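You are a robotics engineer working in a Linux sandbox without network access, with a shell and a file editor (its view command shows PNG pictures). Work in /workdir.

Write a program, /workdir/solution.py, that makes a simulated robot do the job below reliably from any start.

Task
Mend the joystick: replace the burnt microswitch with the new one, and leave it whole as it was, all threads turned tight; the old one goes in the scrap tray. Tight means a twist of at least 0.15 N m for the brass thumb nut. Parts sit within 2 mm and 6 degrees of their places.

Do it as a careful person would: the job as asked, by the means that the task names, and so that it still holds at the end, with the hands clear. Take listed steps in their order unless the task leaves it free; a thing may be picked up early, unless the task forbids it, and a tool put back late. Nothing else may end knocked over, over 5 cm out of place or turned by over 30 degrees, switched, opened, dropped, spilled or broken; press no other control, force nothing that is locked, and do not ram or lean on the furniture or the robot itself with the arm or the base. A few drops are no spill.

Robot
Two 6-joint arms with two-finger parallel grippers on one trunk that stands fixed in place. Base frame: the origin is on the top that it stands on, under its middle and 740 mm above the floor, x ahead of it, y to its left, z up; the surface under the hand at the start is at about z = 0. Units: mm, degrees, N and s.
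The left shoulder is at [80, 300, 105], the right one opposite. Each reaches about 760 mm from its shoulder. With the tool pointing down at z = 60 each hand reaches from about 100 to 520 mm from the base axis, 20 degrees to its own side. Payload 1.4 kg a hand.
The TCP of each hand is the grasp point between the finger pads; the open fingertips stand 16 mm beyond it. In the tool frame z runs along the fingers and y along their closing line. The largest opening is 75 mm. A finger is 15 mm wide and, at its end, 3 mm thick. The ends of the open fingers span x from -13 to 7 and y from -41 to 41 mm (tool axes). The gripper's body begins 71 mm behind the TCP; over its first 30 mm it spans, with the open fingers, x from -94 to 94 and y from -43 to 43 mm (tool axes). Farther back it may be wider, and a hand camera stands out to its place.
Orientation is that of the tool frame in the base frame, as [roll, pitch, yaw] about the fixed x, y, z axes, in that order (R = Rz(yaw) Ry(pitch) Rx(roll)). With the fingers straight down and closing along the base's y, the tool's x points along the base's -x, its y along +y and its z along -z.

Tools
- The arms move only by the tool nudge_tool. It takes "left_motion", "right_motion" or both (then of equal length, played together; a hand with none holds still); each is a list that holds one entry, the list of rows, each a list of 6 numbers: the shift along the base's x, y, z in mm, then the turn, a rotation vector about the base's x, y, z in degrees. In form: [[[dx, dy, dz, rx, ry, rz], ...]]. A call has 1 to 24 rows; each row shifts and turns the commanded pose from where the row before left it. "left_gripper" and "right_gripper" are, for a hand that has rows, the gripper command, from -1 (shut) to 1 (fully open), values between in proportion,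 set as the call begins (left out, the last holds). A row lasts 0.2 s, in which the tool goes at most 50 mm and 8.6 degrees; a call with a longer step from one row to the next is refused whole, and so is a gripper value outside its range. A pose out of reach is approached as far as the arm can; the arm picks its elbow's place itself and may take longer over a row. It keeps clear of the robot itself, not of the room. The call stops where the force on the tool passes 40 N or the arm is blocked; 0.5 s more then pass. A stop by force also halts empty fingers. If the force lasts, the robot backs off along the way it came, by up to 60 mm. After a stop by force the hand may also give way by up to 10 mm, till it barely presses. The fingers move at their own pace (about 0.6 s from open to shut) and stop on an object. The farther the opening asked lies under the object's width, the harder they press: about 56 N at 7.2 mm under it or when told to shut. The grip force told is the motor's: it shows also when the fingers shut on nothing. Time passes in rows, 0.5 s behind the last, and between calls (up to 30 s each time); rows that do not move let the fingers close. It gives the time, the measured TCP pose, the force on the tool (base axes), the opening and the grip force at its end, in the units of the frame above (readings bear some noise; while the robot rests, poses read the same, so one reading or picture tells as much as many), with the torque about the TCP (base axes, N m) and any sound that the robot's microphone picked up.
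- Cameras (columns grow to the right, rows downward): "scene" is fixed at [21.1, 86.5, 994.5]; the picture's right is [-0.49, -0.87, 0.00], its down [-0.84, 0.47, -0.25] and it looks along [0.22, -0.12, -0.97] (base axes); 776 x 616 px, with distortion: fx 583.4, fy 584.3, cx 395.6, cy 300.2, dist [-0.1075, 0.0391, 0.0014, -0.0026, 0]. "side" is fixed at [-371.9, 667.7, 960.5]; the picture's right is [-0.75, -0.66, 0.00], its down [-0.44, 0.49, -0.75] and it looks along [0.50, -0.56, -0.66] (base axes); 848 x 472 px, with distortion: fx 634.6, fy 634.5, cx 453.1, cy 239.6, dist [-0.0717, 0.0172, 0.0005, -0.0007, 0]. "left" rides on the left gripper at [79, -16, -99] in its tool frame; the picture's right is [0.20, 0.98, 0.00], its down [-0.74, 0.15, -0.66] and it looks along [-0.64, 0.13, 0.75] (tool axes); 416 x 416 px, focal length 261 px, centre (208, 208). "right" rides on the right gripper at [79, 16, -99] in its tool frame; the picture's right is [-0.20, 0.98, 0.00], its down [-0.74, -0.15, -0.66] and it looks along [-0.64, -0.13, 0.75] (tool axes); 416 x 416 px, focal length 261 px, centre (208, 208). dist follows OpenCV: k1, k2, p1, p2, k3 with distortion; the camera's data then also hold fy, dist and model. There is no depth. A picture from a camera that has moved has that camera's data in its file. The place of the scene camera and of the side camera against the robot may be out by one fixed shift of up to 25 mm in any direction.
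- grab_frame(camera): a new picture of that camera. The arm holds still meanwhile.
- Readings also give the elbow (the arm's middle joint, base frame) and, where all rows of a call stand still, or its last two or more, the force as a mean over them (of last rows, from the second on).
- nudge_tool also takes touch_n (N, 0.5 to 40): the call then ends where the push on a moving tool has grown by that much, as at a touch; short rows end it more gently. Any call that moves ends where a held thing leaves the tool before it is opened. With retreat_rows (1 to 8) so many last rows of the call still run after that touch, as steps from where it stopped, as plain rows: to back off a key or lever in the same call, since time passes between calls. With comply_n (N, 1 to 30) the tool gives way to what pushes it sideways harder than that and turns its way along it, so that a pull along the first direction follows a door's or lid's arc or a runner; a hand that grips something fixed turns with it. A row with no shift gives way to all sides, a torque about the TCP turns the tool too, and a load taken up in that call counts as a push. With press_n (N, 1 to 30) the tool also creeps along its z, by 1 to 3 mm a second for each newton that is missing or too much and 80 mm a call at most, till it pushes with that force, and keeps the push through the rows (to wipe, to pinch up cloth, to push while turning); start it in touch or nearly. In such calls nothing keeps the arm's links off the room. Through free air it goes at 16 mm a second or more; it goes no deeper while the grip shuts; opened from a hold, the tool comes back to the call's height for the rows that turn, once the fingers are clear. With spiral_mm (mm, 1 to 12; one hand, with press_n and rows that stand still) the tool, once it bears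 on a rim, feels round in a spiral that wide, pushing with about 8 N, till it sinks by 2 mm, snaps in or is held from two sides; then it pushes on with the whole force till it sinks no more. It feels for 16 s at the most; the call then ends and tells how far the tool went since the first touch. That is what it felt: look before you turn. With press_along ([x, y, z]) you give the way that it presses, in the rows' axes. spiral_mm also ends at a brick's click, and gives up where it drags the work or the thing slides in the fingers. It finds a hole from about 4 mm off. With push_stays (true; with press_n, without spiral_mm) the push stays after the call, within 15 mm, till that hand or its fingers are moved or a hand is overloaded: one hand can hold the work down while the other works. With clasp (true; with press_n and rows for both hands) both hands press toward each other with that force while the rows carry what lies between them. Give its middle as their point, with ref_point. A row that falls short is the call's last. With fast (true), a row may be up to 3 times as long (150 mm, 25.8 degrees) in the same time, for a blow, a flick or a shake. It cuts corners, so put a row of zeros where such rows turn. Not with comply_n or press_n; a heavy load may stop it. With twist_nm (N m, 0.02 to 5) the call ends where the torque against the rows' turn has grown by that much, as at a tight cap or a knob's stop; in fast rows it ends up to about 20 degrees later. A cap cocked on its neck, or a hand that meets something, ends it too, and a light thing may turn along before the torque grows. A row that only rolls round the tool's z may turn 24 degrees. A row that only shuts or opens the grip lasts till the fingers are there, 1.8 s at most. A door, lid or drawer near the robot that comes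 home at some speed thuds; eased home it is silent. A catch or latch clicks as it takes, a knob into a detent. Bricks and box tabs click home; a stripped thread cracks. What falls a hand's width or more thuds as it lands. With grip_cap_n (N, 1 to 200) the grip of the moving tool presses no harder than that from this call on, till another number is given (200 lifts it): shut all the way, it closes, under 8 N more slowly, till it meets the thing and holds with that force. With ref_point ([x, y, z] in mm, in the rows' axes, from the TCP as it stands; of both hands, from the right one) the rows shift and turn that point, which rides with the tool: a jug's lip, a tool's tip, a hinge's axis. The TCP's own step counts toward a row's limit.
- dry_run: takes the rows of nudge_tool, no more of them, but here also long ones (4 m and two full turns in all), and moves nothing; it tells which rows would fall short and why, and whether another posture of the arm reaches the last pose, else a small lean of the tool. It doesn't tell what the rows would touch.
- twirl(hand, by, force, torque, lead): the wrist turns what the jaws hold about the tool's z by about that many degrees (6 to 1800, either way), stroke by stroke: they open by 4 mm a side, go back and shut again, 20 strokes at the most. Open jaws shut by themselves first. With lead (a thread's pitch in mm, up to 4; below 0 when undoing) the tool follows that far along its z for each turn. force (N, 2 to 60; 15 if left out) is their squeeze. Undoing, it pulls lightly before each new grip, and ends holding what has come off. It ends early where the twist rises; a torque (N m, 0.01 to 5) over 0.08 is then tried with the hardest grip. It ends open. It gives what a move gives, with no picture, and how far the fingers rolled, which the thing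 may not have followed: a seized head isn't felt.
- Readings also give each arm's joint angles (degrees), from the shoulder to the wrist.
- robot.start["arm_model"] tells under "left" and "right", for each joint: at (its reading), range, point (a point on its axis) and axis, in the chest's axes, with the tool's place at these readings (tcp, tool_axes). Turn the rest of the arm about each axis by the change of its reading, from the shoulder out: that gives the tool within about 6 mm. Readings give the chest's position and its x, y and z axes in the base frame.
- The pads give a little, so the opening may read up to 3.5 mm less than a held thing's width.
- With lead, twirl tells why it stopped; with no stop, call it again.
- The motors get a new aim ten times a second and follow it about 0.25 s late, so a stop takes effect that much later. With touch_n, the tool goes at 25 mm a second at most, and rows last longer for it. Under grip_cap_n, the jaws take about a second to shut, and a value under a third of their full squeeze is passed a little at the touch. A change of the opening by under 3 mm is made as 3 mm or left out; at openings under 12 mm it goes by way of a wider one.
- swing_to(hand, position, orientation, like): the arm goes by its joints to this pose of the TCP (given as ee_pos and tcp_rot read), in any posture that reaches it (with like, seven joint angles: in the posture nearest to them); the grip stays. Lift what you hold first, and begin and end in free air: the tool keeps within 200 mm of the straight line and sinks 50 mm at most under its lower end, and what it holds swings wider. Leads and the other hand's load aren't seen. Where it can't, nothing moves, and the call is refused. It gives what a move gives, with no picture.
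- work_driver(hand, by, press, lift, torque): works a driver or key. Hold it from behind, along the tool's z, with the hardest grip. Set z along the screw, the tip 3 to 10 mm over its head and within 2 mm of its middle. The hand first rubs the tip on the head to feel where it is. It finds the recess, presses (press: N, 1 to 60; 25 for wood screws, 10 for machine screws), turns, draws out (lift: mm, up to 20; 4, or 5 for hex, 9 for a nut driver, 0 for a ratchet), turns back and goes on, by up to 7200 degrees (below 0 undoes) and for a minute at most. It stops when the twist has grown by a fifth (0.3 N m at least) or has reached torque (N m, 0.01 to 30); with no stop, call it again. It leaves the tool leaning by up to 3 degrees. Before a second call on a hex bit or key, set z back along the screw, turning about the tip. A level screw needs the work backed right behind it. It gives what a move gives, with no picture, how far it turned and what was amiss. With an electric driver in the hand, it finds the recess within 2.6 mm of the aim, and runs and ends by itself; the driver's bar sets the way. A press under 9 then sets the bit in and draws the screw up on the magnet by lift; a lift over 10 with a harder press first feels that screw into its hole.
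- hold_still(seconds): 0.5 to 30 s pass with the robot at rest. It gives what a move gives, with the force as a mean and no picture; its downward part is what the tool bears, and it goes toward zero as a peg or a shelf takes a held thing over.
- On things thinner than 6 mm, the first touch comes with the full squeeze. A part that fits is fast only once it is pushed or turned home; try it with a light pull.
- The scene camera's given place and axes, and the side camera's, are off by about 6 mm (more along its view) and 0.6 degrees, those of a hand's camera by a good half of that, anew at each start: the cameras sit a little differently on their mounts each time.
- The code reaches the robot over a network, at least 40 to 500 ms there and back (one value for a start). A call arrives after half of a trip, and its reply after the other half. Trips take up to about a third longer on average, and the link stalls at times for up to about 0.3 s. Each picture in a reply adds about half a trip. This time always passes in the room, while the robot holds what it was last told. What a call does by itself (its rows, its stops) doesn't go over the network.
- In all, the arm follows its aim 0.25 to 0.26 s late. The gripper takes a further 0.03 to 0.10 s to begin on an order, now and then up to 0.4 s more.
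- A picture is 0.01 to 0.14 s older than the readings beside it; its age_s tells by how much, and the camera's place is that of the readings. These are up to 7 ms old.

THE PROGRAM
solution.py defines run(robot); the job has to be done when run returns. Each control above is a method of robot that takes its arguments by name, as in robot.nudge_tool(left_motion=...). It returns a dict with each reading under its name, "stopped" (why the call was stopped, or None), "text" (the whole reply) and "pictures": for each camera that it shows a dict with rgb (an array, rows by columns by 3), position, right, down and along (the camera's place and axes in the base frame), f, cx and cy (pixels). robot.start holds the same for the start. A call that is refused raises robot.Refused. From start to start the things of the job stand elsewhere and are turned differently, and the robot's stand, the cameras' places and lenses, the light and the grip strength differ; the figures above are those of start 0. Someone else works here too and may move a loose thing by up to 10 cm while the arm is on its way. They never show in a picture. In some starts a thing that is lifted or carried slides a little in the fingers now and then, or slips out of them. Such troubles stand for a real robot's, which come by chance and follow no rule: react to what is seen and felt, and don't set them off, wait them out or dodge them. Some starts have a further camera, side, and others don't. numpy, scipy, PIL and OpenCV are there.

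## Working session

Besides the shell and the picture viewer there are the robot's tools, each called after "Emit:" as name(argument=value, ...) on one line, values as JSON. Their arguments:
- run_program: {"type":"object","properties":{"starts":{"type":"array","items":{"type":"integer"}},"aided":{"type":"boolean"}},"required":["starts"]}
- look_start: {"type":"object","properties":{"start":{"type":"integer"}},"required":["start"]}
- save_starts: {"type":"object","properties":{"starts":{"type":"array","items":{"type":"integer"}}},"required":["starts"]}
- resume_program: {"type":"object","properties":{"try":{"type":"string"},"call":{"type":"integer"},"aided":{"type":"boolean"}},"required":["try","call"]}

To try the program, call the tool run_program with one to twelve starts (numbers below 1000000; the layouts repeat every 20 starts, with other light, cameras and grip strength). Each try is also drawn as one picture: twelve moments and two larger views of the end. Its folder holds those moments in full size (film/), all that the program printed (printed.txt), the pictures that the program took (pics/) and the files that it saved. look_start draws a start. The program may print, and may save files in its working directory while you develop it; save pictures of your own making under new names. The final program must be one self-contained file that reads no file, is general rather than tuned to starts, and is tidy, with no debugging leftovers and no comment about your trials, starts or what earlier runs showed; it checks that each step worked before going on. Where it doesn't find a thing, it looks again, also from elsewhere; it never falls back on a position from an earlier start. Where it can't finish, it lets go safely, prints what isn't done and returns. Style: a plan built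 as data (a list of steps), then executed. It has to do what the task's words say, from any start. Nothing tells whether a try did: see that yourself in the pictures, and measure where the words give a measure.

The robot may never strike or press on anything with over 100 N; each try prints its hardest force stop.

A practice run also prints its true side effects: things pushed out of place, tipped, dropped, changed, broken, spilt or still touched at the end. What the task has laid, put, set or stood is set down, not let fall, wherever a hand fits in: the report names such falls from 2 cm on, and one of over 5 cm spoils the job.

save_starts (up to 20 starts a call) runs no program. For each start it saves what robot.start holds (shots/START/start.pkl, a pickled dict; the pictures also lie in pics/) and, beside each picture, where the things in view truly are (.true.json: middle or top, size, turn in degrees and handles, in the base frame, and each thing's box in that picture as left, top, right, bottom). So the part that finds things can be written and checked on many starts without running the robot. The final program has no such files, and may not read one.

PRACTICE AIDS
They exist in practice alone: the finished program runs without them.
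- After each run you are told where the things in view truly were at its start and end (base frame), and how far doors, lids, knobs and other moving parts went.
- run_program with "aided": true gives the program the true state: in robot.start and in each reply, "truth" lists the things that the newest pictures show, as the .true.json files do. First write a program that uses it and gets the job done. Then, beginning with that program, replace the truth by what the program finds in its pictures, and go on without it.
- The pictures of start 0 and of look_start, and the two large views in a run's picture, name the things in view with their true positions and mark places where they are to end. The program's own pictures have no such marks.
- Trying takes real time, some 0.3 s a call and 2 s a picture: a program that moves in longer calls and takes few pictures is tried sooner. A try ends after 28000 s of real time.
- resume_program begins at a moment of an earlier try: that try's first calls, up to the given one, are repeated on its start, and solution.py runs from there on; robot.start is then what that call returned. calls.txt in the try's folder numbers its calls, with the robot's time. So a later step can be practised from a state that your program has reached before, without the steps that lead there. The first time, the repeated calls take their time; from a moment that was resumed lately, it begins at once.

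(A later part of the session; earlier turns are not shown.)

```bash
cd /workdir && cat dev/g_bench.py dev/h_finder.py
```

```text
# ---------------------------------------------------------------- what stands where

SIGHT_NOISE = np.diag([0.15] * 3 + [0.05] * 3) ** 2
CREEP = np.array([0.3, 0.3, 0, 0, 0, 0.1])      # what a loose thing may move between two looks
SHOVE = np.array([3.0, 3.0, 0, 0, 0, 2.0])      # and when it has been pushed or put down
REST = ((210, 430, 190), -40)                   # place and heading of the left tool; the right one's are mirrored
STATIONS = (((230, 290, 200), -90), ((230, 110, 200), -90), ((170, 170, 200), -15), ((330, 130, 190), -110),
            ((200, 230, 200), 50), ((130, 120, 200), -110))   # likewise, to look round from


class Thing:
    """A rigid thing. Its place is given in the frame of what bears it: a hand, another thing or the room."""

    def __init__(self, belief, name, kind, place=None, bearer=None):
        self.belief, self.name, self.kind, self.shape = belief, name, kind, kind.shape
        self.place, self.bearer, self.lost = place, bearer, place is None
        self.seat, self.rest = place.copy() if bearer else None, 0
        self.mistaken = []   # poses at which it was found, and could not be picked up so far
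        self.span = belief.enrol(self, np.zeros((6, 6)))

    def true_pose(self):
        return self.place if self.bearer is None else self.bearer.true_pose() @ self.place

    def heart(self):
        return self.true_pose() @ pose(self.shape.heart)

    def base(self):
        """The thing that it is part of, else itself."""
        return self.bearer if isinstance(self.bearer, Thing) else self

    def placed(self):
        return self.base().place is not None

    def hand_to(self, bearer, T=None, doubt=np.zeros(6)):
        T = self.true_pose() if T is None else T
        if isinstance(self.bearer, Hand):
            self.bearer.held = None
        if isinstance(bearer, Hand):
            bearer.held = self
        self.bearer, self.place = bearer, T if bearer is None else inv(bearer.true_pose()) @ T
        self.lost = False
        self.belief.loosen(self.span, self.telling(doubt), kept=0.0)

    def lose(self):
        """It is no longer where it was; it may have fallen straight down."""
        self.hand_to(None, flat(*self.true_pose()[:2, 3], BOARD_TOP) @ self.kind.lying(self.rest))
        self.lost = True

    def height(self):
        return self.kind.extent(self.rest)[2]

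    def footing(self, T):
        """The frame of the ground under it, if it lies at this pose."""
        return T @ inv(self.kind.lying(self.rest))

    def telling(self, doubt):
        """A doubt in the axes of its footing, put in its own; nothing shows the turn of a round thing."""
        axes = np.abs(self.kind.lying(self.rest)[:3, :3]) if self.rest else np.eye(3)
        return (np.reshape(doubt, (2, 3)) @ axes).ravel() * [1, 1, 1, 1, 1, self.kind.symmetry > 0]

    def adjust(self, step):
        if step.any():
            self.place = self.place @ pose(self.shape.heart) @ pose(step[:3], step[3:]) @ pose(-self.shape.heart)


class Bench:
    """The two hands and the things round them: sees them and keeps clear of them."""

    def __init__(self, robot):
        self.belief = Belief()
        self.hands = [Hand(robot, name, self.belief) for name in HANDS]
        self.things = []
        self.add("robot's stand", STAND, np.eye(4))

    def add(self, *arguments):
        self.things.append(Thing(self.belief, *arguments))
        return self.things[-1]

    def other(self, hand):
        return self.hands[hand is self.hands[0]]

    def group(self, thing):
        return [thing] + [t for t in self.things if t.bearer is thing]

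    # --- seeing

    def scenery(self, hand, left_out=()):
        """The other things as this hand's camera sees them: those that stand, and those that go with the hand."""
        to_camera = inv(hand.camera())
        rest = [t for t in self.things if t not in left_out and t.placed() and not t.base().lost]
        standing = [(t.shape, to_camera @ t.true_pose()) for t in rest if t.bearer is not hand]
        carried = [(t.shape, to_camera @ t.true_pose()) for t in rest if t.bearer is hand]
        return standing + [(WHOLE_HAND, to_camera @ self.other(hand).true_pose())], hand.own_parts() + carried

    def match(self, hand, picture, group, doubt):
        """Fit things that move as one with the first of them; the doubt is in its axes, about its heart."""
        frame = group[0].heart()
        parts = [(t.shape, inv(frame) @ t.true_pose()) for t in group]
        doubt = np.diag(np.square(group[0].telling(doubt))) if np.ndim(doubt) == 1 else doubt
        return fit(picture, parts, inv(hand.camera()) @ frame, doubt, *self.scenery(hand, group))

    def colours(self, hand, picture, thing, T=None):
        """How well the picture shows a thing's colours at a pose."""
        T = thing.true_pose() if T is None else T
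        return paint(picture, [(thing.shape, inv(hand.camera()) @ T)], sum(self.scenery(hand, [thing]), []))

    def rates(self, hand, thing):
        """How a standing thing would seem to move for each error that the belief holds."""
        rates = np.zeros((6, len(self.belief.doubt)))
        rates[:, hand.span] = -np.linalg.solve(carry(thing.heart(), hand.true_pose()[:3, 3]), hand.error_rates())
        rates[:, thing.span] = np.eye(6)
        return rates

    def sight(self, hand, thing, picture):
        """Fit a standing thing with all that it bears, and learn from it."""
        self.belief.loosen(thing.span, thing.telling(CREEP))
        rates = self.rates(hand, thing)
        doubt = 2 * rates @ self.belief.doubt @ rates.T + np.diag([1.0] * 3 + [0.3] * 3) ** 2
        found = self.match(hand, picture, self.group(thing), doubt)
        if found.good:
            self.learn(hand, thing, found)
        return found.good

    def learn(self, hand, thing, found):
        """Share what a fit tells between the thing's pose and the arm's error; a surprise is put down to the thing."""
        rates = self.rates(hand, thing)
        for again in (True, False):
            spread = self.belief.doubt @ rates.T
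            together = rates @ spread + SIGHT_NOISE
            blend = np.linalg.inv(np.eye(6) + found.sureness @ together)
            pull = blend @ found.told
            if not again or pull @ together @ pull < 20:
                break
            self.belief.loosen(thing.span, thing.telling(SHOVE))
        for member in self.belief.members:
            member.adjust(spread[member.span] @ pull)
        self.belief.doubt -= spread @ blend @ found.sureness @ spread.T
        self.belief.doubt = (self.belief.doubt + self.belief.doubt.T) / 2

    def watch(self, hand, thing):
        """Look at a standing thing, which has to be where it is believed to be."""
        for _ in range(2):
            picture = hand.look()
            if self.sight(hand, thing, picture):
                return picture
            self.belief.loosen(thing.span, thing.telling(SHOVE))
        thing.lost = True
        raise Trouble(f"the {thing.name} is not where it was")

    def watch_held(self, hand, picture):
        """Correct the pose of the held part in the hand; it may have slid or swung between the pads."""
        part = hand.held
        axes = block_diag(*[part.place[:3, :3]] * 2)
        round_one = part.kind.symmetry == 0
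        firm = (0.8, 0.3, 0.3, 0.3, 0.4, 0.7 * (not round_one))
        slid = (3.0, 0.4, 3.0, 0.5, 5.0, 1.0 * (not round_one))
        found, wider = (self.match(hand, picture, [part], axes.T @ np.diag(np.square(d)) @ axes) for d in (firm, slid))
        if wider.good and wider.share > found.share + 0.08:
            found = wider
        if found.good:
            part.adjust(found.step)
        return found.good

    # --- keeping clear

    def clearance(self, hand, q, opening, left_out=(), load=True):
        """How far the hand at these joint readings, with what it holds, stays from everything else."""
        points = hand_hull(opening)
        if load and hand.held:
            points = np.vstack([points, apply(hand.held.place, hand.held.shape.mid)])
        wrist = np.vstack(hand.chain.frames(q)[1][3:5, None] + WRIST_BALL)
        points = np.vstack([apply(hand.true_pose(q), points), wrist[wrist[:, 2] < BOARD_TOP + STUD_TOP + 15]])
        standing = [(t.shape, t.true_pose()) for t in self.things if t.placed() and t is not hand.held and t not in left_out]
        standing.append((WHOLE_HAND, self.station(self.other(hand))))
        return min(points[:, 2].min(), hand.body_room(q), *(shape.distance(apply(inv(T), points)) for shape, T in standing))

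    def station(self, hand, station=REST):
        (x, y, z), yaw = station
        return tool_at((x, hand.side * y, z), hand.side * yaw, 10)

    def route(self, hand, goal, opening, give):
        """The lowest way up, across and down that keeps clear, as joint readings."""
        end = hand.joints_for(goal, give=give)
        if end is None:
            raise Trouble(f"the {hand.name} arm does not reach")
        ends = [(hand.true_pose(q), self.clearance(hand, q, opening), [q]) for q in (hand.q, end)]

        def lack(a, b):
            """How much room is lacking between two postures, over what their ends leave."""
            count = int(np.abs(b - a)[:4].max() / 2.5 + np.abs(b - a)[5] / 12) + 3
            way = np.linspace(a, b, count)[1:]
            need = [min(14, *(room - 2 + 0.25 * norm(gap(T, E)[:2]) + 0.04 * abs(T - E)[2, 3] for E, room, _ in ends))
                    for T in map(hand.true_pose, way)]
            return max(n - self.clearance(hand, q, opening) for n, q in zip(need, way))

        def crossings(a, b, round_about):
            """The straight way between two postures, and then ways that bend aside."""
            yield [a, b]
            for far, share, turn in product((45, 90) * round_about, (0.35, 0.65), (0, 90, 180, 270)):
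                q = a + share * (b - a)
                q = hand.joints_for(moved(hand.true_pose(q), far * flat(0, 0, 0, turn)[:3, 0]), q, give=35)
                if q is not None:
                    yield [a, q, b]

        best, upright = (np.inf, None), 0.0
        for height in (0, 60, 95, 130, 155, 180, 205, 230):
            for T, _, steps in ends:
                q = hand.joints_for(raised(T, height - T[2, 3]), steps[-1], give=35) if T[2, 3] < height - 3 else None
                if q is not None:
                    upright = max(upright, lack(steps[-1], q))
                    steps.append(q)
            up, down = ends[0][2], ends[1][2][::-1]
            for across in crossings(up[-1], down[0], height > 200):
                offer = max(upright, *map(lack, across, across[1:])), (up[:-1] + across + down[1:])[1:]
                best = min(best, offer, key=lambda offer: offer[0])
                if best[0] <= min(upright, 8):
                    return best[1]
        if best[0] > 8:
            raise Trouble(f"no clear way for the {hand.name} arm")
        return best[1]

    def travel(self, hand, goal, opening=None, give=15):
        """Take a hand to a pose, after the other one has gone to its rest."""
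        self.rest(self.other(hand))
        self.go(hand, goal, opening, give)

    def rest(self, hand):
        if norm(gap(hand.true_pose(), self.station(hand))[:3]) > 30:
            self.go(hand, self.station(hand), None, 35)

    def go(self, hand, goal, opening, give):
        for _ in range(2):
            if hand.sweep(self.route(hand, goal, max(hand.width, opening or 0), give), opening=opening):
                return
        raise Trouble(f"the {hand.name} arm was stopped on its way")


# ---------------------------------------------------------------- finding things

CELL = 2.0
GROUND = np.stack(np.meshgrid(np.arange(-60, 540, CELL), np.arange(-480, 480, CELL)), axis=-1)


def from_above(picture, camera, z, hiding):
    """The picture laid on a level plane: the colours of its cells, and which of them are in plain view."""
    points = apply(inv(camera), np.dstack([GROUND, np.full(GROUND.shape[:2], z)]))
    pixels, coarse = picture.project(points), picture.grid(4)
    depth = minimum_filter(picture.trace(coarse.reshape(-1, 2), hiding)[0].reshape(coarse.shape[:2]), 3)
    cells = np.clip(pixels // 4, 0, np.array(depth.shape[::-1]) - 1).astype(int)
    seen = picture.within(pixels) & (points[..., 2] > 30) & (norm(points, axis=-1) < 650)
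    return picture.sample(pixels), seen & (depth[cells[..., 1], cells[..., 0]] > points[..., 2] + 14)


def patch_places(colours, seen, kind, by_label, most=3):
    """Where the view from above has a patch of the size and colour of a kind's top: (x, y, yaw), the best first.

    A label is a bright patch that is dark all round.
    """
    like = likeness(colours, np.full(seen.shape, COLOUR[kind.colour]))
    brightness, darkest = colours.max(axis=-1), colours.min(axis=-1)
    if kind.colour == "brown":   # the tray's floor has the same hue
        like *= 255 * brightness < 0.75 * cv2.medianBlur(np.uint8(255 * brightness), 31)
    like[grey_opening((like > 0.4) | ~seen, int(1.4 * max(kind.size) / CELL))] = 0   # too large to be it
    reach = int(norm(kind.size[:2]) / 2 / CELL) + 8
    offsets = np.stack(np.meshgrid(*[np.arange(-reach, reach + 1) * CELL] * 2), axis=-1)

    def mean(values, window):
        total, count = (cv2.filter2D(np.float32(a), -1, np.float32(window), borderType=cv2.BORDER_CONSTANT)
                        for a in (values * seen, seen))
        return total / np.maximum(count, 0.7 * window.sum())

    yaws = np.arange(0, 180, 12) if kind.symmetry else [0]
    scores = []
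    for yaw in yaws:
        own = np.abs(offsets @ flat(0, 0, 0, yaw)[:2, :2])
        out = (own - np.array(kind.size[:2]) / 2).max(axis=-1) if kind.symmetry else norm(own, axis=-1) - kind.size[0] / 2
        if by_label:
            rim = np.uint8((out > -3.8) & (out < -1.2))
            level = (cv2.dilate(brightness, rim) + mean(brightness, rim)) / 2
            bright = mean(darkest, (own - np.array(kind.label) / 2).max(axis=-1) < -1)
            scores.append(1.3 * (bright - level) / (bright + 0.1) * (mean(like, rim) > 0.3))
        else:
            scores.append(mean(like, out < -0.5) - 0.8 * mean(like, (out > 3) & (out < 11)))
    best, places = np.max(scores, axis=0), []
    while len(places) < most and best.max() > 0.3:
        cell = np.unravel_index(best.argmax(), best.shape)
        places.append((*GROUND[cell], yaws[np.argmax([score[cell] for score in scores])]))
        best[norm(GROUND - GROUND[cell], axis=-1) < 0.7 * min(kind.size[:2])] = 0
    return places


def slanted_poses(picture, camera, kind, scenery, veils):
    """The poses of a plate's middle at which, however it slants, it would just cover the largest patch of its colour.

    Only what shows against the scenery counts, since the mat on the table has the colour of one plate.
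    """
    pixels, random = picture.grid(4), np.random.default_rng(0)
    like = likeness(picture.sample(pixels), np.full(pixels.shape[:2], COLOUR[kind.colour]))
    depth, veiled = (picture.trace(pixels.reshape(-1, 2), bodies)[0].reshape(like.shape) for bodies in (scenery, veils))
    counts = np.isinf(veiled) & (np.isfinite(depth) | (like < 0.5) | (kind.colour != "green"))
    patches = cv2.morphologyEx(np.uint8(counts & (like > 0.5)), cv2.MORPH_CLOSE, np.ones((3, 3)))
    _, labels, stats, _ = cv2.connectedComponentsWithStats(patches)
    areas = np.r_[0, stats[1:, cv2.CC_STAT_AREA]]
    if areas.max() < 40:
        return []
    patch, side = labels == areas.argmax(), np.sqrt(areas.max())
    around = counts & (cv2.distanceTransform(np.uint8(~patch), cv2.DIST_L2, 3) < 0.6 * side)
    chosen = tuple(random.permutation(np.argwhere(around))[:900].T)
    rays, worth, depth = picture.rays(pixels[chosen]), 2 * like[chosen] - 1, depth[chosen]
    middle = picture.rays(pixels[patch].mean(axis=0)) * picture.f * np.sqrt(0.6 * np.prod(kind.size[:2])) / (4 * side)
    places = np.tile(middle, (400, 1))
    turns = Rotation.from_matrix(camera[:3, :3].T) * Rotation.from_rotvec(np.outer(np.linspace(0, np.pi, 400), UP))
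    for spread in np.geomspace(1, 0.02, 30):
        places = places * (1 + 0.15 * spread * random.normal(size=(400, 1))) + 10 * spread * random.normal(size=(400, 3))
        turns = turns * Rotation.from_rotvec(spread * random.normal(size=(400, 3)) * (0.4, 0.4, 0.2))
        own_rays, own_places = rays @ turns.as_matrix(), turns.inv().apply(places)[:, None]
        reach = own_places[..., 2:] / own_rays[..., 2:]
        covers = np.all(np.abs(own_rays * reach - own_places)[..., :2] < np.array(kind.size[:2]) / 2, axis=-1)
        lowest = apply(camera, places)[:, 2] - np.abs(camera[2, :3] @ turns.as_matrix()) @ kind.size / 2
        best = np.argsort(3 * np.maximum(-lowest, 0) - (covers & (reach[..., 0] < depth + 6)) @ worth)[np.arange(400) % 40]
        places, turns = places[best], turns[best]
    T, sight = pose(places[0]), unit(places[0])
    T[:3, :3] = turns[0].as_matrix()
    mirrored = T.copy()
    mirrored[:3, :3] = (np.eye(3) - 2 * np.outer(sight, sight)) @ T[:3, :3] * (1, 1, -1)
    return [U @ pose(turn=(180 * (U[2, 2] < 0), 0, 0)) for U in (camera @ T, camera @ mirrored)]


@dataclass
class Sighting:
    """How a thing may lie: at which of its rests, where, and whether that may be aslant, at any height."""
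    rest: float
    guess: np.ndarray        # the pose that the fit began from
    aslant: bool
    T: np.ndarray = None     # the fitted pose
    found: Fit = None
    agrees: float = 0.0      # how well edges and colours agree with the picture, from 0 to 1


class Finder(Bench):
    """Looks for things whose places are not known."""

    def __init__(self, robot):
        super().__init__(robot)
        self.board = self.add("board", BOARD)
        self.beyond = self.add("room beyond the board", BEYOND)
        self.joystick = self.add("joystick", JOYSTICK)
        self.tray = self.add("scrap tray", TRAY)
        self.grounds = [self.board, self.beyond, self.tray]

    def on_board(self, points):
        """How far inside the board's rim these points lie."""
        inside = np.array(self.board.kind.size[:2]) / 2 - np.abs(apply(inv(self.board.place), points)[..., :2])
        return inside.min(axis=-1)

    def map_board(self, pictures):
        """The board is the large blue patch in the two hands' pictures. The hands stay on this side of its far edge."""
        blue = np.zeros(GROUND.shape[:2], np.uint8)
        for hand, picture in zip(self.hands, pictures):
            colours, seen = from_above(picture, hand.camera(), BOARD_TOP, hand.own_parts())
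            seen &= hand.side * GROUND[..., 1] > -60
            blue |= seen & (likeness(colours, np.full(seen.shape, COLOUR["blue"])) > 0.5)
        count, labels, stats, _ = cv2.connectedComponentsWithStats(cv2.morphologyEx(blue, cv2.MORPH_OPEN, np.ones((7, 7))))
        large = [k for k in range(1, count) if stats[k, cv2.CC_STAT_AREA] * CELL ** 2 > 8000]
        if not large:
            raise Trouble("the board is not in view")
        (x, y), _, yaw = cv2.minAreaRect(GROUND[np.isin(labels, large)].astype(np.float32))
        self.board.hand_to(None, flat(x, y, 0, wrap(yaw, 90)), (10, 10, 0.1, 0.02, 0.02, 2))
        self.beyond.place = None
        for hand, picture in zip(self.hands, pictures):
            self.sight(hand, self.board, picture)
        self.beyond.hand_to(None, self.board.place)

    def uppermost(self, thing):
        """The kind of the highest large part of a thing, which is what shows from above, and the height of its top."""
        tops = [(t.kind, t.kind.size[2] + t.place[2, 3]) for t in self.group(thing)[1:] if t.kind.large]
        return max([(thing.kind, thing.kind.size[2]), *tops], key=lambda top: top[1])

    def footholds(self, thing, eye, point, height):
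        """Where the foot of a thing may be, whose top of that height seems to lie at a point; each with what bears it."""
        def foot(z):
            return eye + (point - eye) * (z + height - eye[2]) / (point[2] - eye[2]) - height * UP

        feet = [(foot(0), self.board)] * bool(self.on_board(foot(0)) < 25)
        for other in self.things if thing.kind.leans else [self.board]:
            if other.placed() and other is not thing and not other.base().lost and not isinstance(other.bearer, Hand):
                T = other.true_pose()
                feet += [(p, other) for p in map(foot, T[2, 3] + np.array(other.kind.decks))
                         if other.shape.distance(apply(inv(T), [p])) < (25 if other is self.board else 6)]
        return [(p, other) for p, other in feet if abs(p[2] + height - point[2]) < 45]

    def guesses(self, hand, picture, thing):
        """How a thing may lie, going by the patches of its colour in a picture."""
        kind, (upper, top), eye = thing.kind, self.uppermost(thing), hand.camera()
        standing, veils = self.scenery(hand, self.group(thing) + self.grounds)
        hiding, levels = standing + veils, [BOARD_TOP]
        if kind.leans and kind.large:
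            for T in slanted_poses(picture, eye, kind, standing + [(BOARD.shape, inv(eye) @ self.board.place)], veils):
                yield from (Sighting(rest, T @ flat(0, 0, -top / 2) @ kind.lying(rest), True) for rest in kind.rests)
        if kind.leans and not self.joystick.lost:
            levels.append(BOARD_TOP + self.uppermost(self.joystick)[1] + 4)
            if thing.seat is not None:
                yield Sighting(0, self.joystick.place @ thing.seat, True)
        for z, by_label in product(levels, {False, bool(kind.label)}):
            for x, y, yaw in patch_places(*from_above(picture, eye, z + top, hiding), upper, by_label):
                yaw = wrap(yaw, 180) if kind.leans or not thing.placed() else yaw_of(thing.place) + wrap(yaw - yaw_of(thing.place), 180)
                for rest in kind.rests if thing.placed() else (0,):
                    height = top + (kind.extent(rest)[2] - kind.size[2]) / 2
                    turns = range(0, 360, 45) if rest % 180 else range(0, max(kind.symmetry, 1), 180)
                    for (p, bearer), turn in product(self.footholds(thing, eye[:3, 3], np.array([x, y, z + top]), height), turns):
                        yield Sighting(rest, flat(*p, yaw + turn) @ kind.lying(rest), bearer not in self.grounds)

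    def rate(self, hand, picture, thing, sighting):
        """Fit a thing from a guessed pose, whose distance from the camera is the least sure."""
        before, thing.place, thing.rest, thing.lost = (thing.place, thing.rest, thing.lost), sighting.guess, sighting.rest, False
        ray = apply(inv(thing.heart()), hand.camera()[:3, 3])
        tilt, turn = 6 if sighting.aslant else 1.5, 15 if sighting.rest % 180 else 6
        doubt = np.diag(np.square(thing.telling((3, 3, 2, tilt, tilt, turn))))
        doubt[:3, :3] += np.outer(ray, ray) * 0.03 ** 2
        found = sighting.found = self.match(hand, picture, self.group(thing), doubt)
        if found.good:
            thing.adjust(found.step)
            upper = next(t for t in self.group(thing) if t.kind is self.uppermost(thing)[0])
            sighting.agrees = found.share * paint_share(self.colours(hand, picture, upper))
            sighting.agrees *= np.exp(-0.02 * found.step @ np.linalg.solve(doubt + 1e-6 * np.eye(6), found.step))
            if thing.kind.leans:
                others = sum(self.scenery(hand, [thing, *self.grounds]), [])
                sighting.agrees *= min(1.0, 0.2 + 1.1 * stands_out(picture, (thing.shape, inv(hand.camera()) @ thing.place), others))
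                sighting.agrees *= 0.7 ** sum(norm(gap(T, thing.place)[:3]) < 25 for T in thing.mistaken)
            sighting.agrees *= 0.9 ** (sighting.aslant + (sighting.rest != before[1] and not thing.kind.large))
        ground = thing.footing(thing.place)
        level = flat(*ground[:2, 3], thing.footing(sighting.guess)[2, 3], yaw_of(ground)) @ thing.kind.lying(thing.rest)
        sighting.T = thing.place if sighting.aslant else level
        thing.place, thing.rest, thing.lost = before

    def spot(self, hand, picture, thing):
        """Where a picture seems to show a thing, the likeliest place first; not where one of its like is known to be."""
        taken = [t.true_pose() for t in self.things if t.kind is thing.kind and t is not thing and t.placed() and not t.lost]
        sightings = [s for s in self.guesses(hand, picture, thing)
                     if s.guess[2, 3] < BOARD_TOP + STUD_TOP + 40 and STAND.shape.distance(s.guess[None, :3, 3]) > 25
                     and self.beyond.shape.distance(apply(inv(self.beyond.place), s.guess[None, :3, 3])) > 0]
        for sighting in sightings:
            self.rate(hand, picture, thing, sighting)
        best = []
        for sighting in sorted(sightings, key=lambda s: -s.agrees * np.sqrt(s.found.amount)):
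            if sighting.agrees > 0.2 and all(norm(gap(sighting.T, T)[:3]) > 16 for T in taken):
                best.append(sighting)
                taken.append(sighting.T)
        return best

    def over(self, hand, point, yaw, height, back=0, opening=None):
        """Take a hand to where its camera has a point in plain view, from about this height, or from further back."""
        yaw = hand.bearing(point) + np.clip(wrap(yaw - hand.bearing(point)), -100, 100)
        for rise in range(height, 230, 25):
            T = tool_at(apply(flat(*point[:2], point[2] + rise, yaw), (25 - back - 0.4 * (rise - 40), 0, 0)), yaw, 10)
            q = hand.joints_for(T, give=25)
            if q is not None and self.clearance(hand, q, max(hand.width, opening or 0)) > 14:
                self.travel(hand, T, opening, give=25)
                return True
        return False

    def inspect(self, thing, T, turn):
        """Take a hand over a thing at a pose, to see it from that far round. Gives the hand, or None."""
        thing.place = T
        top = thing.heart()[:3, 3]
        height = 40 + int((0.3 + 0.5 * np.sin(np.radians(tilt_of(T))) * thing.kind.large) * max(thing.kind.size))
        return next((hand for hand in sorted(self.hands, key=lambda hand: hand.distance(top))
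                     if self.over(hand, top, hand.bearing(top) + hand.side * turn, height, opening=75)), None)

    def close_look(self, thing, sighting):
        """Look for a thing from just above where it was sighted, and again if it shows elsewhere or poorly."""
        for turn in (0, -70, 60):
            hand = self.inspect(thing, sighting.T, turn)
            sightings = self.spot(hand, hand.look(), thing) if hand else []
            if sightings and sightings[0].agrees > 0.4 and norm(gap(sightings[0].T, sighting.T)[:2]) < 35:
                sighting, thing.rest = sightings[0], sightings[0].rest
                thing.hand_to(None, sighting.guess, (30, 30, 30, 20, 20, 20) if sighting.aslant else (30, 30, 0.3, 0.1, 0.1, 20))
                self.learn(hand, thing, sighting.found)
                thing.mistaken.append(thing.place)
                thing.lost = sighting.aslant and not self.second_look(thing, turn)
                return not thing.lost
            if sightings:
                sighting = sightings[0]
            elif turn:
                break
        return False

    def second_look(self, thing, first):
        """See a thing from another side too, which tells how far away it was."""
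        self.belief.loosen(thing.span, thing.telling((2, 2, 2, 3, 3, 3)))
        hands = (self.inspect(thing, thing.place, turn) for turn in (0, -70, 60) if turn != first)
        return any(hand and self.sight(hand, thing, hand.look()) for hand in hands)

    def outlooks(self, near):
        """Take a hand to one place after another to look round from: toward a pose, and then to the stations."""
        stations = [(hand, self.station(hand, station)) for station in STATIONS for hand in self.hands]
        if near is not None:
            point = np.r_[near[:2, 3], BOARD_TOP]
            for turn, hand in product((0, 70, -70), sorted(self.hands, key=lambda hand: hand.distance(point))):
                if self.over(hand, point, hand.bearing(point) + hand.side * turn, 160, back=100, opening=75):
                    yield hand
            stations.sort(key=lambda station: norm(gap(station[1], near)[:2]))
        for hand, goal in stations:
            self.travel(hand, goal, 75, give=35)
            yield hand

    def find(self, thing):
        """Make sure of a thing's place: if it is lost, look round for it."""
        if not thing.lost:
            return
        last, tried = thing.place, []
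        for hand in self.outlooks(last):
            for sighting in self.spot(hand, hand.look(), thing)[:2]:
                if sighting.agrees > 0.4 or all(norm(gap(sighting.T, T)[:3]) > 30 for T in tried):
                    tried.append(sighting.T)
                    if self.close_look(thing, sighting):
                        return
        thing.place, thing.mistaken = last, []
        raise Trouble(f"the {thing.name} is nowhere to be seen")
```

```bash
cd /workdir && cat dev/e_arm.py dev/f_hand.py
```

```text
# ---------------------------------------------------------------- arm kinematics

JOINTS = [0, 1, 3, 4, 5, 6]


class Chain:
    def __init__(self, start, hand):
        model = start["arm_model"][hand]
        self.at = np.array(model["at"])[JOINTS]
        self.range = np.array(model["range"], float)[JOINTS]
        self.range[3] += (2, -2)   # a command just beyond the wrist's end takes the tool far off its place
        self.points = np.array(model["point"])[JOINTS] + start["chest position"]
        self.axes = unit(np.array(model["axis"])[JOINTS])
        self.tool = pose(np.array(model["tcp"]) + start["chest position"])
        self.tool[:3, :3] = Rotation.from_matrix(np.array(model["tool_axes"]).T).as_matrix()

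    def frames(self, q):
        """The tool's pose, and a point on each joint's axis with that axis."""
        R, p = np.eye(3), np.zeros(3)
        points, axes = np.empty((6, 3)), np.empty((6, 3))
        for k in range(6):
            points[k], axes[k] = R @ self.points[k] + p, R @ self.axes[k]
            R = R @ cv2.Rodrigues(self.axes[k] * np.radians(q[k] - self.at[k]))[0]
            p = points[k] - R @ self.points[k]
        T = np.eye(4)
        T[:3, :3], T[:3, 3] = R, p
        return T @ self.tool, points, axes

    def forward(self, q):
        return self.frames(q)[0]

    def jacobian(self, q):
        T, points, axes = self.frames(q)
        return T, np.vstack([np.radians(np.cross(axes, T[:3, 3] - points).T), axes.T])

    def inverse(self, T, q):
        """Joint angles for a pose, from q on; None if it is out of reach."""
        q = np.array(q, float)
        for _ in range(30):
            now, J = self.jacobian(q)
            miss = gap(T, now)
            if np.abs(miss).max() < 2e-3:
                return q
            step = np.linalg.solve(J.T @ J + 1e-4 * np.eye(6), J.T @ miss)
            q += step * min(1.0, 25 / np.abs(step).max())
        return None


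# ---------------------------------------------------------------- one arm with its gripper and camera

FRICTION_LAG = np.array([0.2, 0.45, 0.42, 0.23, 0.2, 0.32])   # degrees that a joint trails its command
GEAR_PLAY = np.array([0.14, 0.03, 0.03, 0.03, 0.03, 0.03])   # degrees that a link trails its motor

# What the readings miss: joint offsets, the arm's stand, the tool's seat, gear play and a remainder of the place.
ERROR_MEAN = np.r_[0, 0.4, 0, 0.6, 0, 0, 2.5, 0, 0, 0, -0.35, 0, 0, 0, -1.5, 0, 0, 0, -GEAR_PLAY, np.zeros(6)]
ERROR_SPREAD = np.r_[0.5, 0.8, 0.8, 2.4, 1.8, 2.6, 3.5, 3.5, 1.5, 0.4, 0.4, 0.5, 1, 1, 1, 0.4, 0.4, 0.4,
                     0.05, 0.03, 0.03, 0.03, 0.03, 0.03, 0.7, 0.7, 0.7, 0.25, 0.25, 0.25]
REMAINDER = slice(24, 30)
ALLOWANCE = np.array([4, 4, 4, 1, 1, 1])


class Trouble(Exception):
    """A step did not go as it should."""


class Belief:
    """How far the arms' errors and the things' poses may be off, as one covariance."""

    def __init__(self):
        self.doubt, self.members = np.zeros((0, 0)), []

    def enrol(self, member, doubt):
        self.members.append(member)
        self.doubt = block_diag(self.doubt, doubt)
        return np.arange(len(self.doubt) - len(doubt), len(self.doubt))

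    def loosen(self, span, spread, kept=1.0):
        self.doubt[span] *= kept
        self.doubt[:, span] *= kept
        self.doubt[span, span] += np.square(spread)


def carry(frame, point):
    """Takes a shift and turn in a frame's own axes to the shift and turn of a point in the outer axes."""
    R = frame[:3, :3]
    return np.block([[R, np.radians(np.cross(R.T, point - frame[:3, 3]).T)], [np.zeros((3, 3)), R]])


def tool_at(p, yaw, lean=0.0):
    """The tool with its fingers down and its camera looking toward yaw; lean swings the fingers that way."""
    return pose(p, (0, 0, yaw)) @ pose(turn=(0, 180 - lean, 0))


def heading(T):
    """The way that the tool's camera looks, seen from above."""
    return np.degrees(np.arctan2(T[..., 1, 1], T[..., 0, 1])) - 90


def eased(count):
    """Shares of a way for that many rows, with a soft start and end."""
    shares = np.linspace(0, 1, count + 1)[1:]
    return 0.5 * shares + 0.25 * (1 - np.cos(np.pi * shares))


def between(A, B, share):
    return moved(A, gap(B, A) * share)


class Hand:
    """Moves by true poses of the tool: it learns from pictures how far the readings are off."""

    def __init__(self, robot, name, belief):
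        self.robot, self.name, self.belief = robot, name, belief
        self.side = 1 if name == "left" else -1
        self.chain = Chain(robot.start, name)
        self.q = np.array(robot.start[name + "_joint angles"])[JOINTS]
        spread = np.diag(ERROR_SPREAD)   # the tool's place is read far better than its joints' offsets alone would leave it
        spread[6:8, :6] = -self.chain.jacobian(self.q)[1][:2] * ERROR_SPREAD[:6]
        self.error, self.span = ERROR_MEAN.copy(), belief.enrol(self, spread @ spread.T)
        self.lag = np.c_[np.zeros(6), FRICTION_LAG]
        self.lag_doubt = np.array([np.diag([0.3, 0.15]) ** 2] * 6)
        self.play, self.allowance = np.zeros(6), np.zeros(6)
        self.read(robot.start)
        self.lose_command()
        self.mount, self.mount_weight = nominal_mount(name), 0.0
        self.held = None

    # --- readings

    def read(self, reply):
        T = pose(reply[self.name + "_ee_pos"])
        T[:3, :3] = Rotation.from_euler("xyz", reply[self.name + "_tcp_rot"], degrees=True).as_matrix()
        q = self.chain.inverse(T, np.array(reply[self.name + "_joint angles"])[JOINTS])
        self.play = np.clip(self.play + (q - self.q) / GEAR_PLAY, -1, 1)
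        kept = np.exp(-norm(q - self.q) / 40)
        self.error[REMAINDER] *= kept
        self.belief.loosen(self.span[REMAINDER], ERROR_SPREAD[REMAINDER] * np.sqrt(1 - kept ** 2), kept)
        self.q, self.reply = q, reply
        self.width = reply[self.name + "_grip_width"]
        self.force = np.array(reply[self.name + "_contact_force"])
        self.squeeze = reply[self.name + "_gripper_force"]
        self.twist = reply[self.name + "_ft_torque"][2]

    def adjust(self, step):
        self.error += step

    def lose_command(self, way=0):
        """After a row that falls short, the command is only known to be near the arm, or ahead the way it went."""
        self.command = self.chain.forward(self.q + way * self.lag[:, 1])
        self.lag[:, 0] = 0
        self.lag_doubt[:, 0, 1] = self.lag_doubt[:, 1, 0] = 0
        self.lag_doubt[:, 0, 0] = 1.0

    def true_pose(self, q=None, play=None):
        q, play = self.q if q is None else q, self.play if play is None else play
        joints, stand, seat, plays, remainder = self.error.reshape(5, 6)
        foot = pose(self.chain.points[0])
        T = self.chain.forward(q + joints + plays * play) @ pose(seat[:3], seat[3:])
        return moved(moved(foot, stand) @ inv(foot) @ T, remainder)

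    def error_rates(self):
        T, J = self.chain.jacobian(self.q)
        return np.hstack([J, carry(pose(self.chain.points[0]), T[:3, 3]), carry(T, T[:3, 3]), J * self.play, np.eye(6)])

    def bearing(self, point):
        x, y = point[:2] - self.chain.points[0, :2]
        return np.degrees(np.arctan2(y, x))

    def distance(self, point):
        return norm(point[:2] - self.chain.points[0, :2])

    def body_room(self, q):
        """How far the hand surely stays from where the robot would stop it, at these joint readings."""
        mirror = np.array([1, self.side, 1])
        balls = apply(self.chain.forward(q), HAND_BALLS[:, :3] * mirror) * mirror
        offsets, along = balls[:, None] - BODY_RODS[:, :3], BODY_RODS[:, 3:6] - BODY_RODS[:, :3]
        shares = np.clip(np.sum(offsets * along, axis=2) / np.sum(along ** 2, axis=1), 0, 1)
        return np.min(norm(offsets - shares[..., None] * along, axis=2) - HAND_BALLS[:, 3:] - BODY_RODS[:, 6]) - 10

    def joints_for(self, T, q=None, play=None, give=0.2, margin=1.2):
        """Readings of the joints that put the tool truly at a pose, its axes within give degrees; else None."""
        if q is None:
            bearing, senses = self.bearing(T[:3, 3]), np.sign(self.chain.axes[:, 2])
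            q = [senses[0] * bearing, 20, 85, 60, 90, senses[5] * wrap(heading(T) - bearing)]
        low, high = (self.chain.range + [margin, -margin]).T
        q, weights = np.clip(q, low, high), np.array([1, 1, 1, 0.1, 0.1, 0.1])
        for _ in range(25):
            miss = gap(T, self.true_pose(q, play))
            J = self.chain.jacobian(q)[1] * weights[:, None]
            for _ in range(3):
                step = np.linalg.solve(J.T @ J + 1e-5 * np.eye(6), J.T @ (miss * weights))
                blocked = ((q <= low) & (step < 0)) | ((q >= high) & (step > 0))
                if not blocked.any():
                    break
                J[:, blocked] = 0
            if np.abs(step).max() < 0.003:
                break
            q = np.clip(q + step * min(1.0, 25 / np.abs(step).max()), low, high)
        return q if norm(miss[:3]) < 0.3 and norm(miss[3:]) < give else None

    def joints_along(self, poses):
        """Joint readings for one pose after another, with the gears' play taken up."""
        path, q, play = [], self.q, self.play
        for T in poses:
            aim = self.joints_for(T, q, play, give=16)
            if aim is None:
                raise Trouble(f"the {self.name} arm does not reach")
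            slid = np.clip(play + (aim - q) / GEAR_PLAY, -1, 1)
            q, play = aim - self.error[18:24] * (slid - play), slid
            path.append(q)
        return path

    # --- moving

    def send(self, commands, opening=None, **options):
        """Play commanded poses as rows. Tells whether all were played."""
        rows = [gap(B, A).tolist() for A, B in zip([self.command, *commands], commands)]
        if opening is not None:
            options[self.name + "_gripper"] = float(np.clip(opening / 37.5 - 1, -1, 1))
        self.read(self.robot.nudge_tool(**{self.name + "_motion": [rows]}, **options))
        self.command = commands[-1]
        cut_short = self.reply["stopped"] or any("out of reach" in key for key in self.reply)
        if cut_short:
            self.lose_command()
        if self.held and self.squeeze < 2.5:
            part = self.held
            part.lose()
            raise Trouble(f"the {part.name} slipped out of the fingers")
        return not cut_short

    def follow(self, path, free=True, steady=False, wait=0, **options):
        """Go through joint readings, a row each, with each joint's command led by its friction.

        A free move touches nothing, so it shows that friction. A steady one keeps the leads as they are.
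        """
        lead, last, way = self.chain.inverse(self.command, self.q) - self.q, self.q.copy(), np.zeros(6)
        longest = 3 if options.get("fast") else 1
        commands = [self.command] * wait
        for q in path:
            going = np.abs(q - last) > 0.04
            way[going], last[going] = np.sign(q - last)[going], q[going]
            lead = lead if steady else np.where(way != 0, self.lag[:, 0] + way * self.lag[:, 1], lead)
            command = self.chain.forward(np.clip(last + lead, *(self.chain.range + [0.3, -0.3]).T))
            before = commands[-1] if commands else self.command
            step = gap(command, before)
            parts = int(max(norm(step[:3]) / 49, norm(step[3:]) / 8.5) / longest) + 1
            commands += [between(before, command, (k + 1) / parts) for k in range(parts)]
        start = self.q
        for k in range(0, len(commands), 24):
            if not self.send(commands[k:k + 24], **options):
                return False
        if free:
            self.learn_lag(last + lead - self.q, way, norm(self.q - start))
        return True

    def learn_lag(self, seen, way, travel):
        if np.abs((seen - self.lag[:, 0] - way * self.lag[:, 1]) * way).max() > 1.0:
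            if norm(self.force) < 4:
                self.lose_command(way)
            return
        self.lag_doubt += np.diag([0.02 ** 2 + (0.004 * travel) ** 2, 0.025 ** 2 + (0.001 * travel) ** 2])
        for k in np.flatnonzero(way):
            h = np.array([1, way[k]])
            gain = self.lag_doubt[k] @ h / (h @ self.lag_doubt[k] @ h + 0.08 ** 2)
            self.lag[k] += gain * (seen[k] - h @ self.lag[k])
            self.lag_doubt[k] -= np.outer(gain, h @ self.lag_doubt[k])
        self.lag[:, 1] = np.clip(self.lag[:, 1], 0.3 * FRICTION_LAG, 2.5 * FRICTION_LAG)

    def line(self, T, pace=20.0, **options):
        """Go straight to a true pose, at about pace mm a row."""
        here = self.true_pose()
        step = gap(T, here)
        count = int(np.ceil(1.3 * max(norm(step[:3]) / pace, norm(step[3:]) / 6) + 0.7))
        return self.follow(self.joints_along([between(here, T, share) for share in eased(count)]), **options)

    def sweep(self, way, **options):
        """Go through joint readings without a halt."""
        way, self.allowance = np.array([self.q, *way]), np.zeros(6)
        lengths = [0.0]
        for a, b in zip(way, way[1:]):
            step = gap(self.chain.forward(a), self.chain.forward(b))
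            lengths.append(lengths[-1] + max(norm(step[:3]) / 36, norm(step[3:]) / 6.4, np.abs(a - b).max() / 8, 1e-3))
        reached = eased(int(lengths[-1] * 1.05) + 2) * lengths[-1]
        return self.follow(np.array([np.interp(reached, lengths, column) for column in way.T]).T, **options)

    def come_down(self, T):
        """Go to a true pose from a little above, with every joint under way, so that each time it ends alike.

        It allows for how it missed the last times at this place.
        """
        end = self.joints_along([raised(T, 7), moved(T, self.allowance)])[1]
        J, back = self.chain.jacobian(end)[1], np.array([0.7, -1.2, -1.2, 0, 0, 1.5])
        back[3:5] = np.clip(-np.linalg.solve(J[:2, 3:5], J[:2, :3] @ back[:3]), -3, 3)
        self.follow([*np.linspace(self.q, end + back, 4)[1:], *(end + back * (1 - s) for s in eased(5))], free=False)
        gain = 0.4 if self.allowance.any() else 0.75
        self.allowance = np.clip(self.allowance + gain * gap(T, self.true_pose()), -ALLOWANCE, ALLOWANCE)

    def jaws(self, opening, **options):
        self.send([self.command], opening, **options)
        return self.width

    # --- seeing

    def look(self):
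        """A picture taken with the arm at rest."""
        for _ in range(3):
            picture = Picture(self.robot.grab_frame(camera=self.name)["pictures"][self.name])
            expected = self.chain.forward(self.q) @ nominal_mount(self.name)
            if norm(gap(picture.read_pose, expected)[:3]) < 2.5:
                break
            self.send([self.command])
        return picture

    def camera(self):
        return self.true_pose() @ self.mount

    def own_parts(self):
        """The fingers and the palm in the camera's frame."""
        return [(shape, inv(self.mount) @ T) for shape, T in [*fingers_at(max(self.width, 0)), (PALM, np.eye(4))]]

    def find_mount(self, picture):
        """Where the camera sits on the hand, from the fingers' outline."""
        found = fit(picture, fingers_at(self.width), inv(nominal_mount(self.name)), np.diag([3, 3, 3, 0.25, 0.25, 0.25]) ** 2)
        if found.share > 0.3:
            self.mount_weight += found.amount
            self.mount = between(self.mount, inv(found.T), found.amount / self.mount_weight)
```

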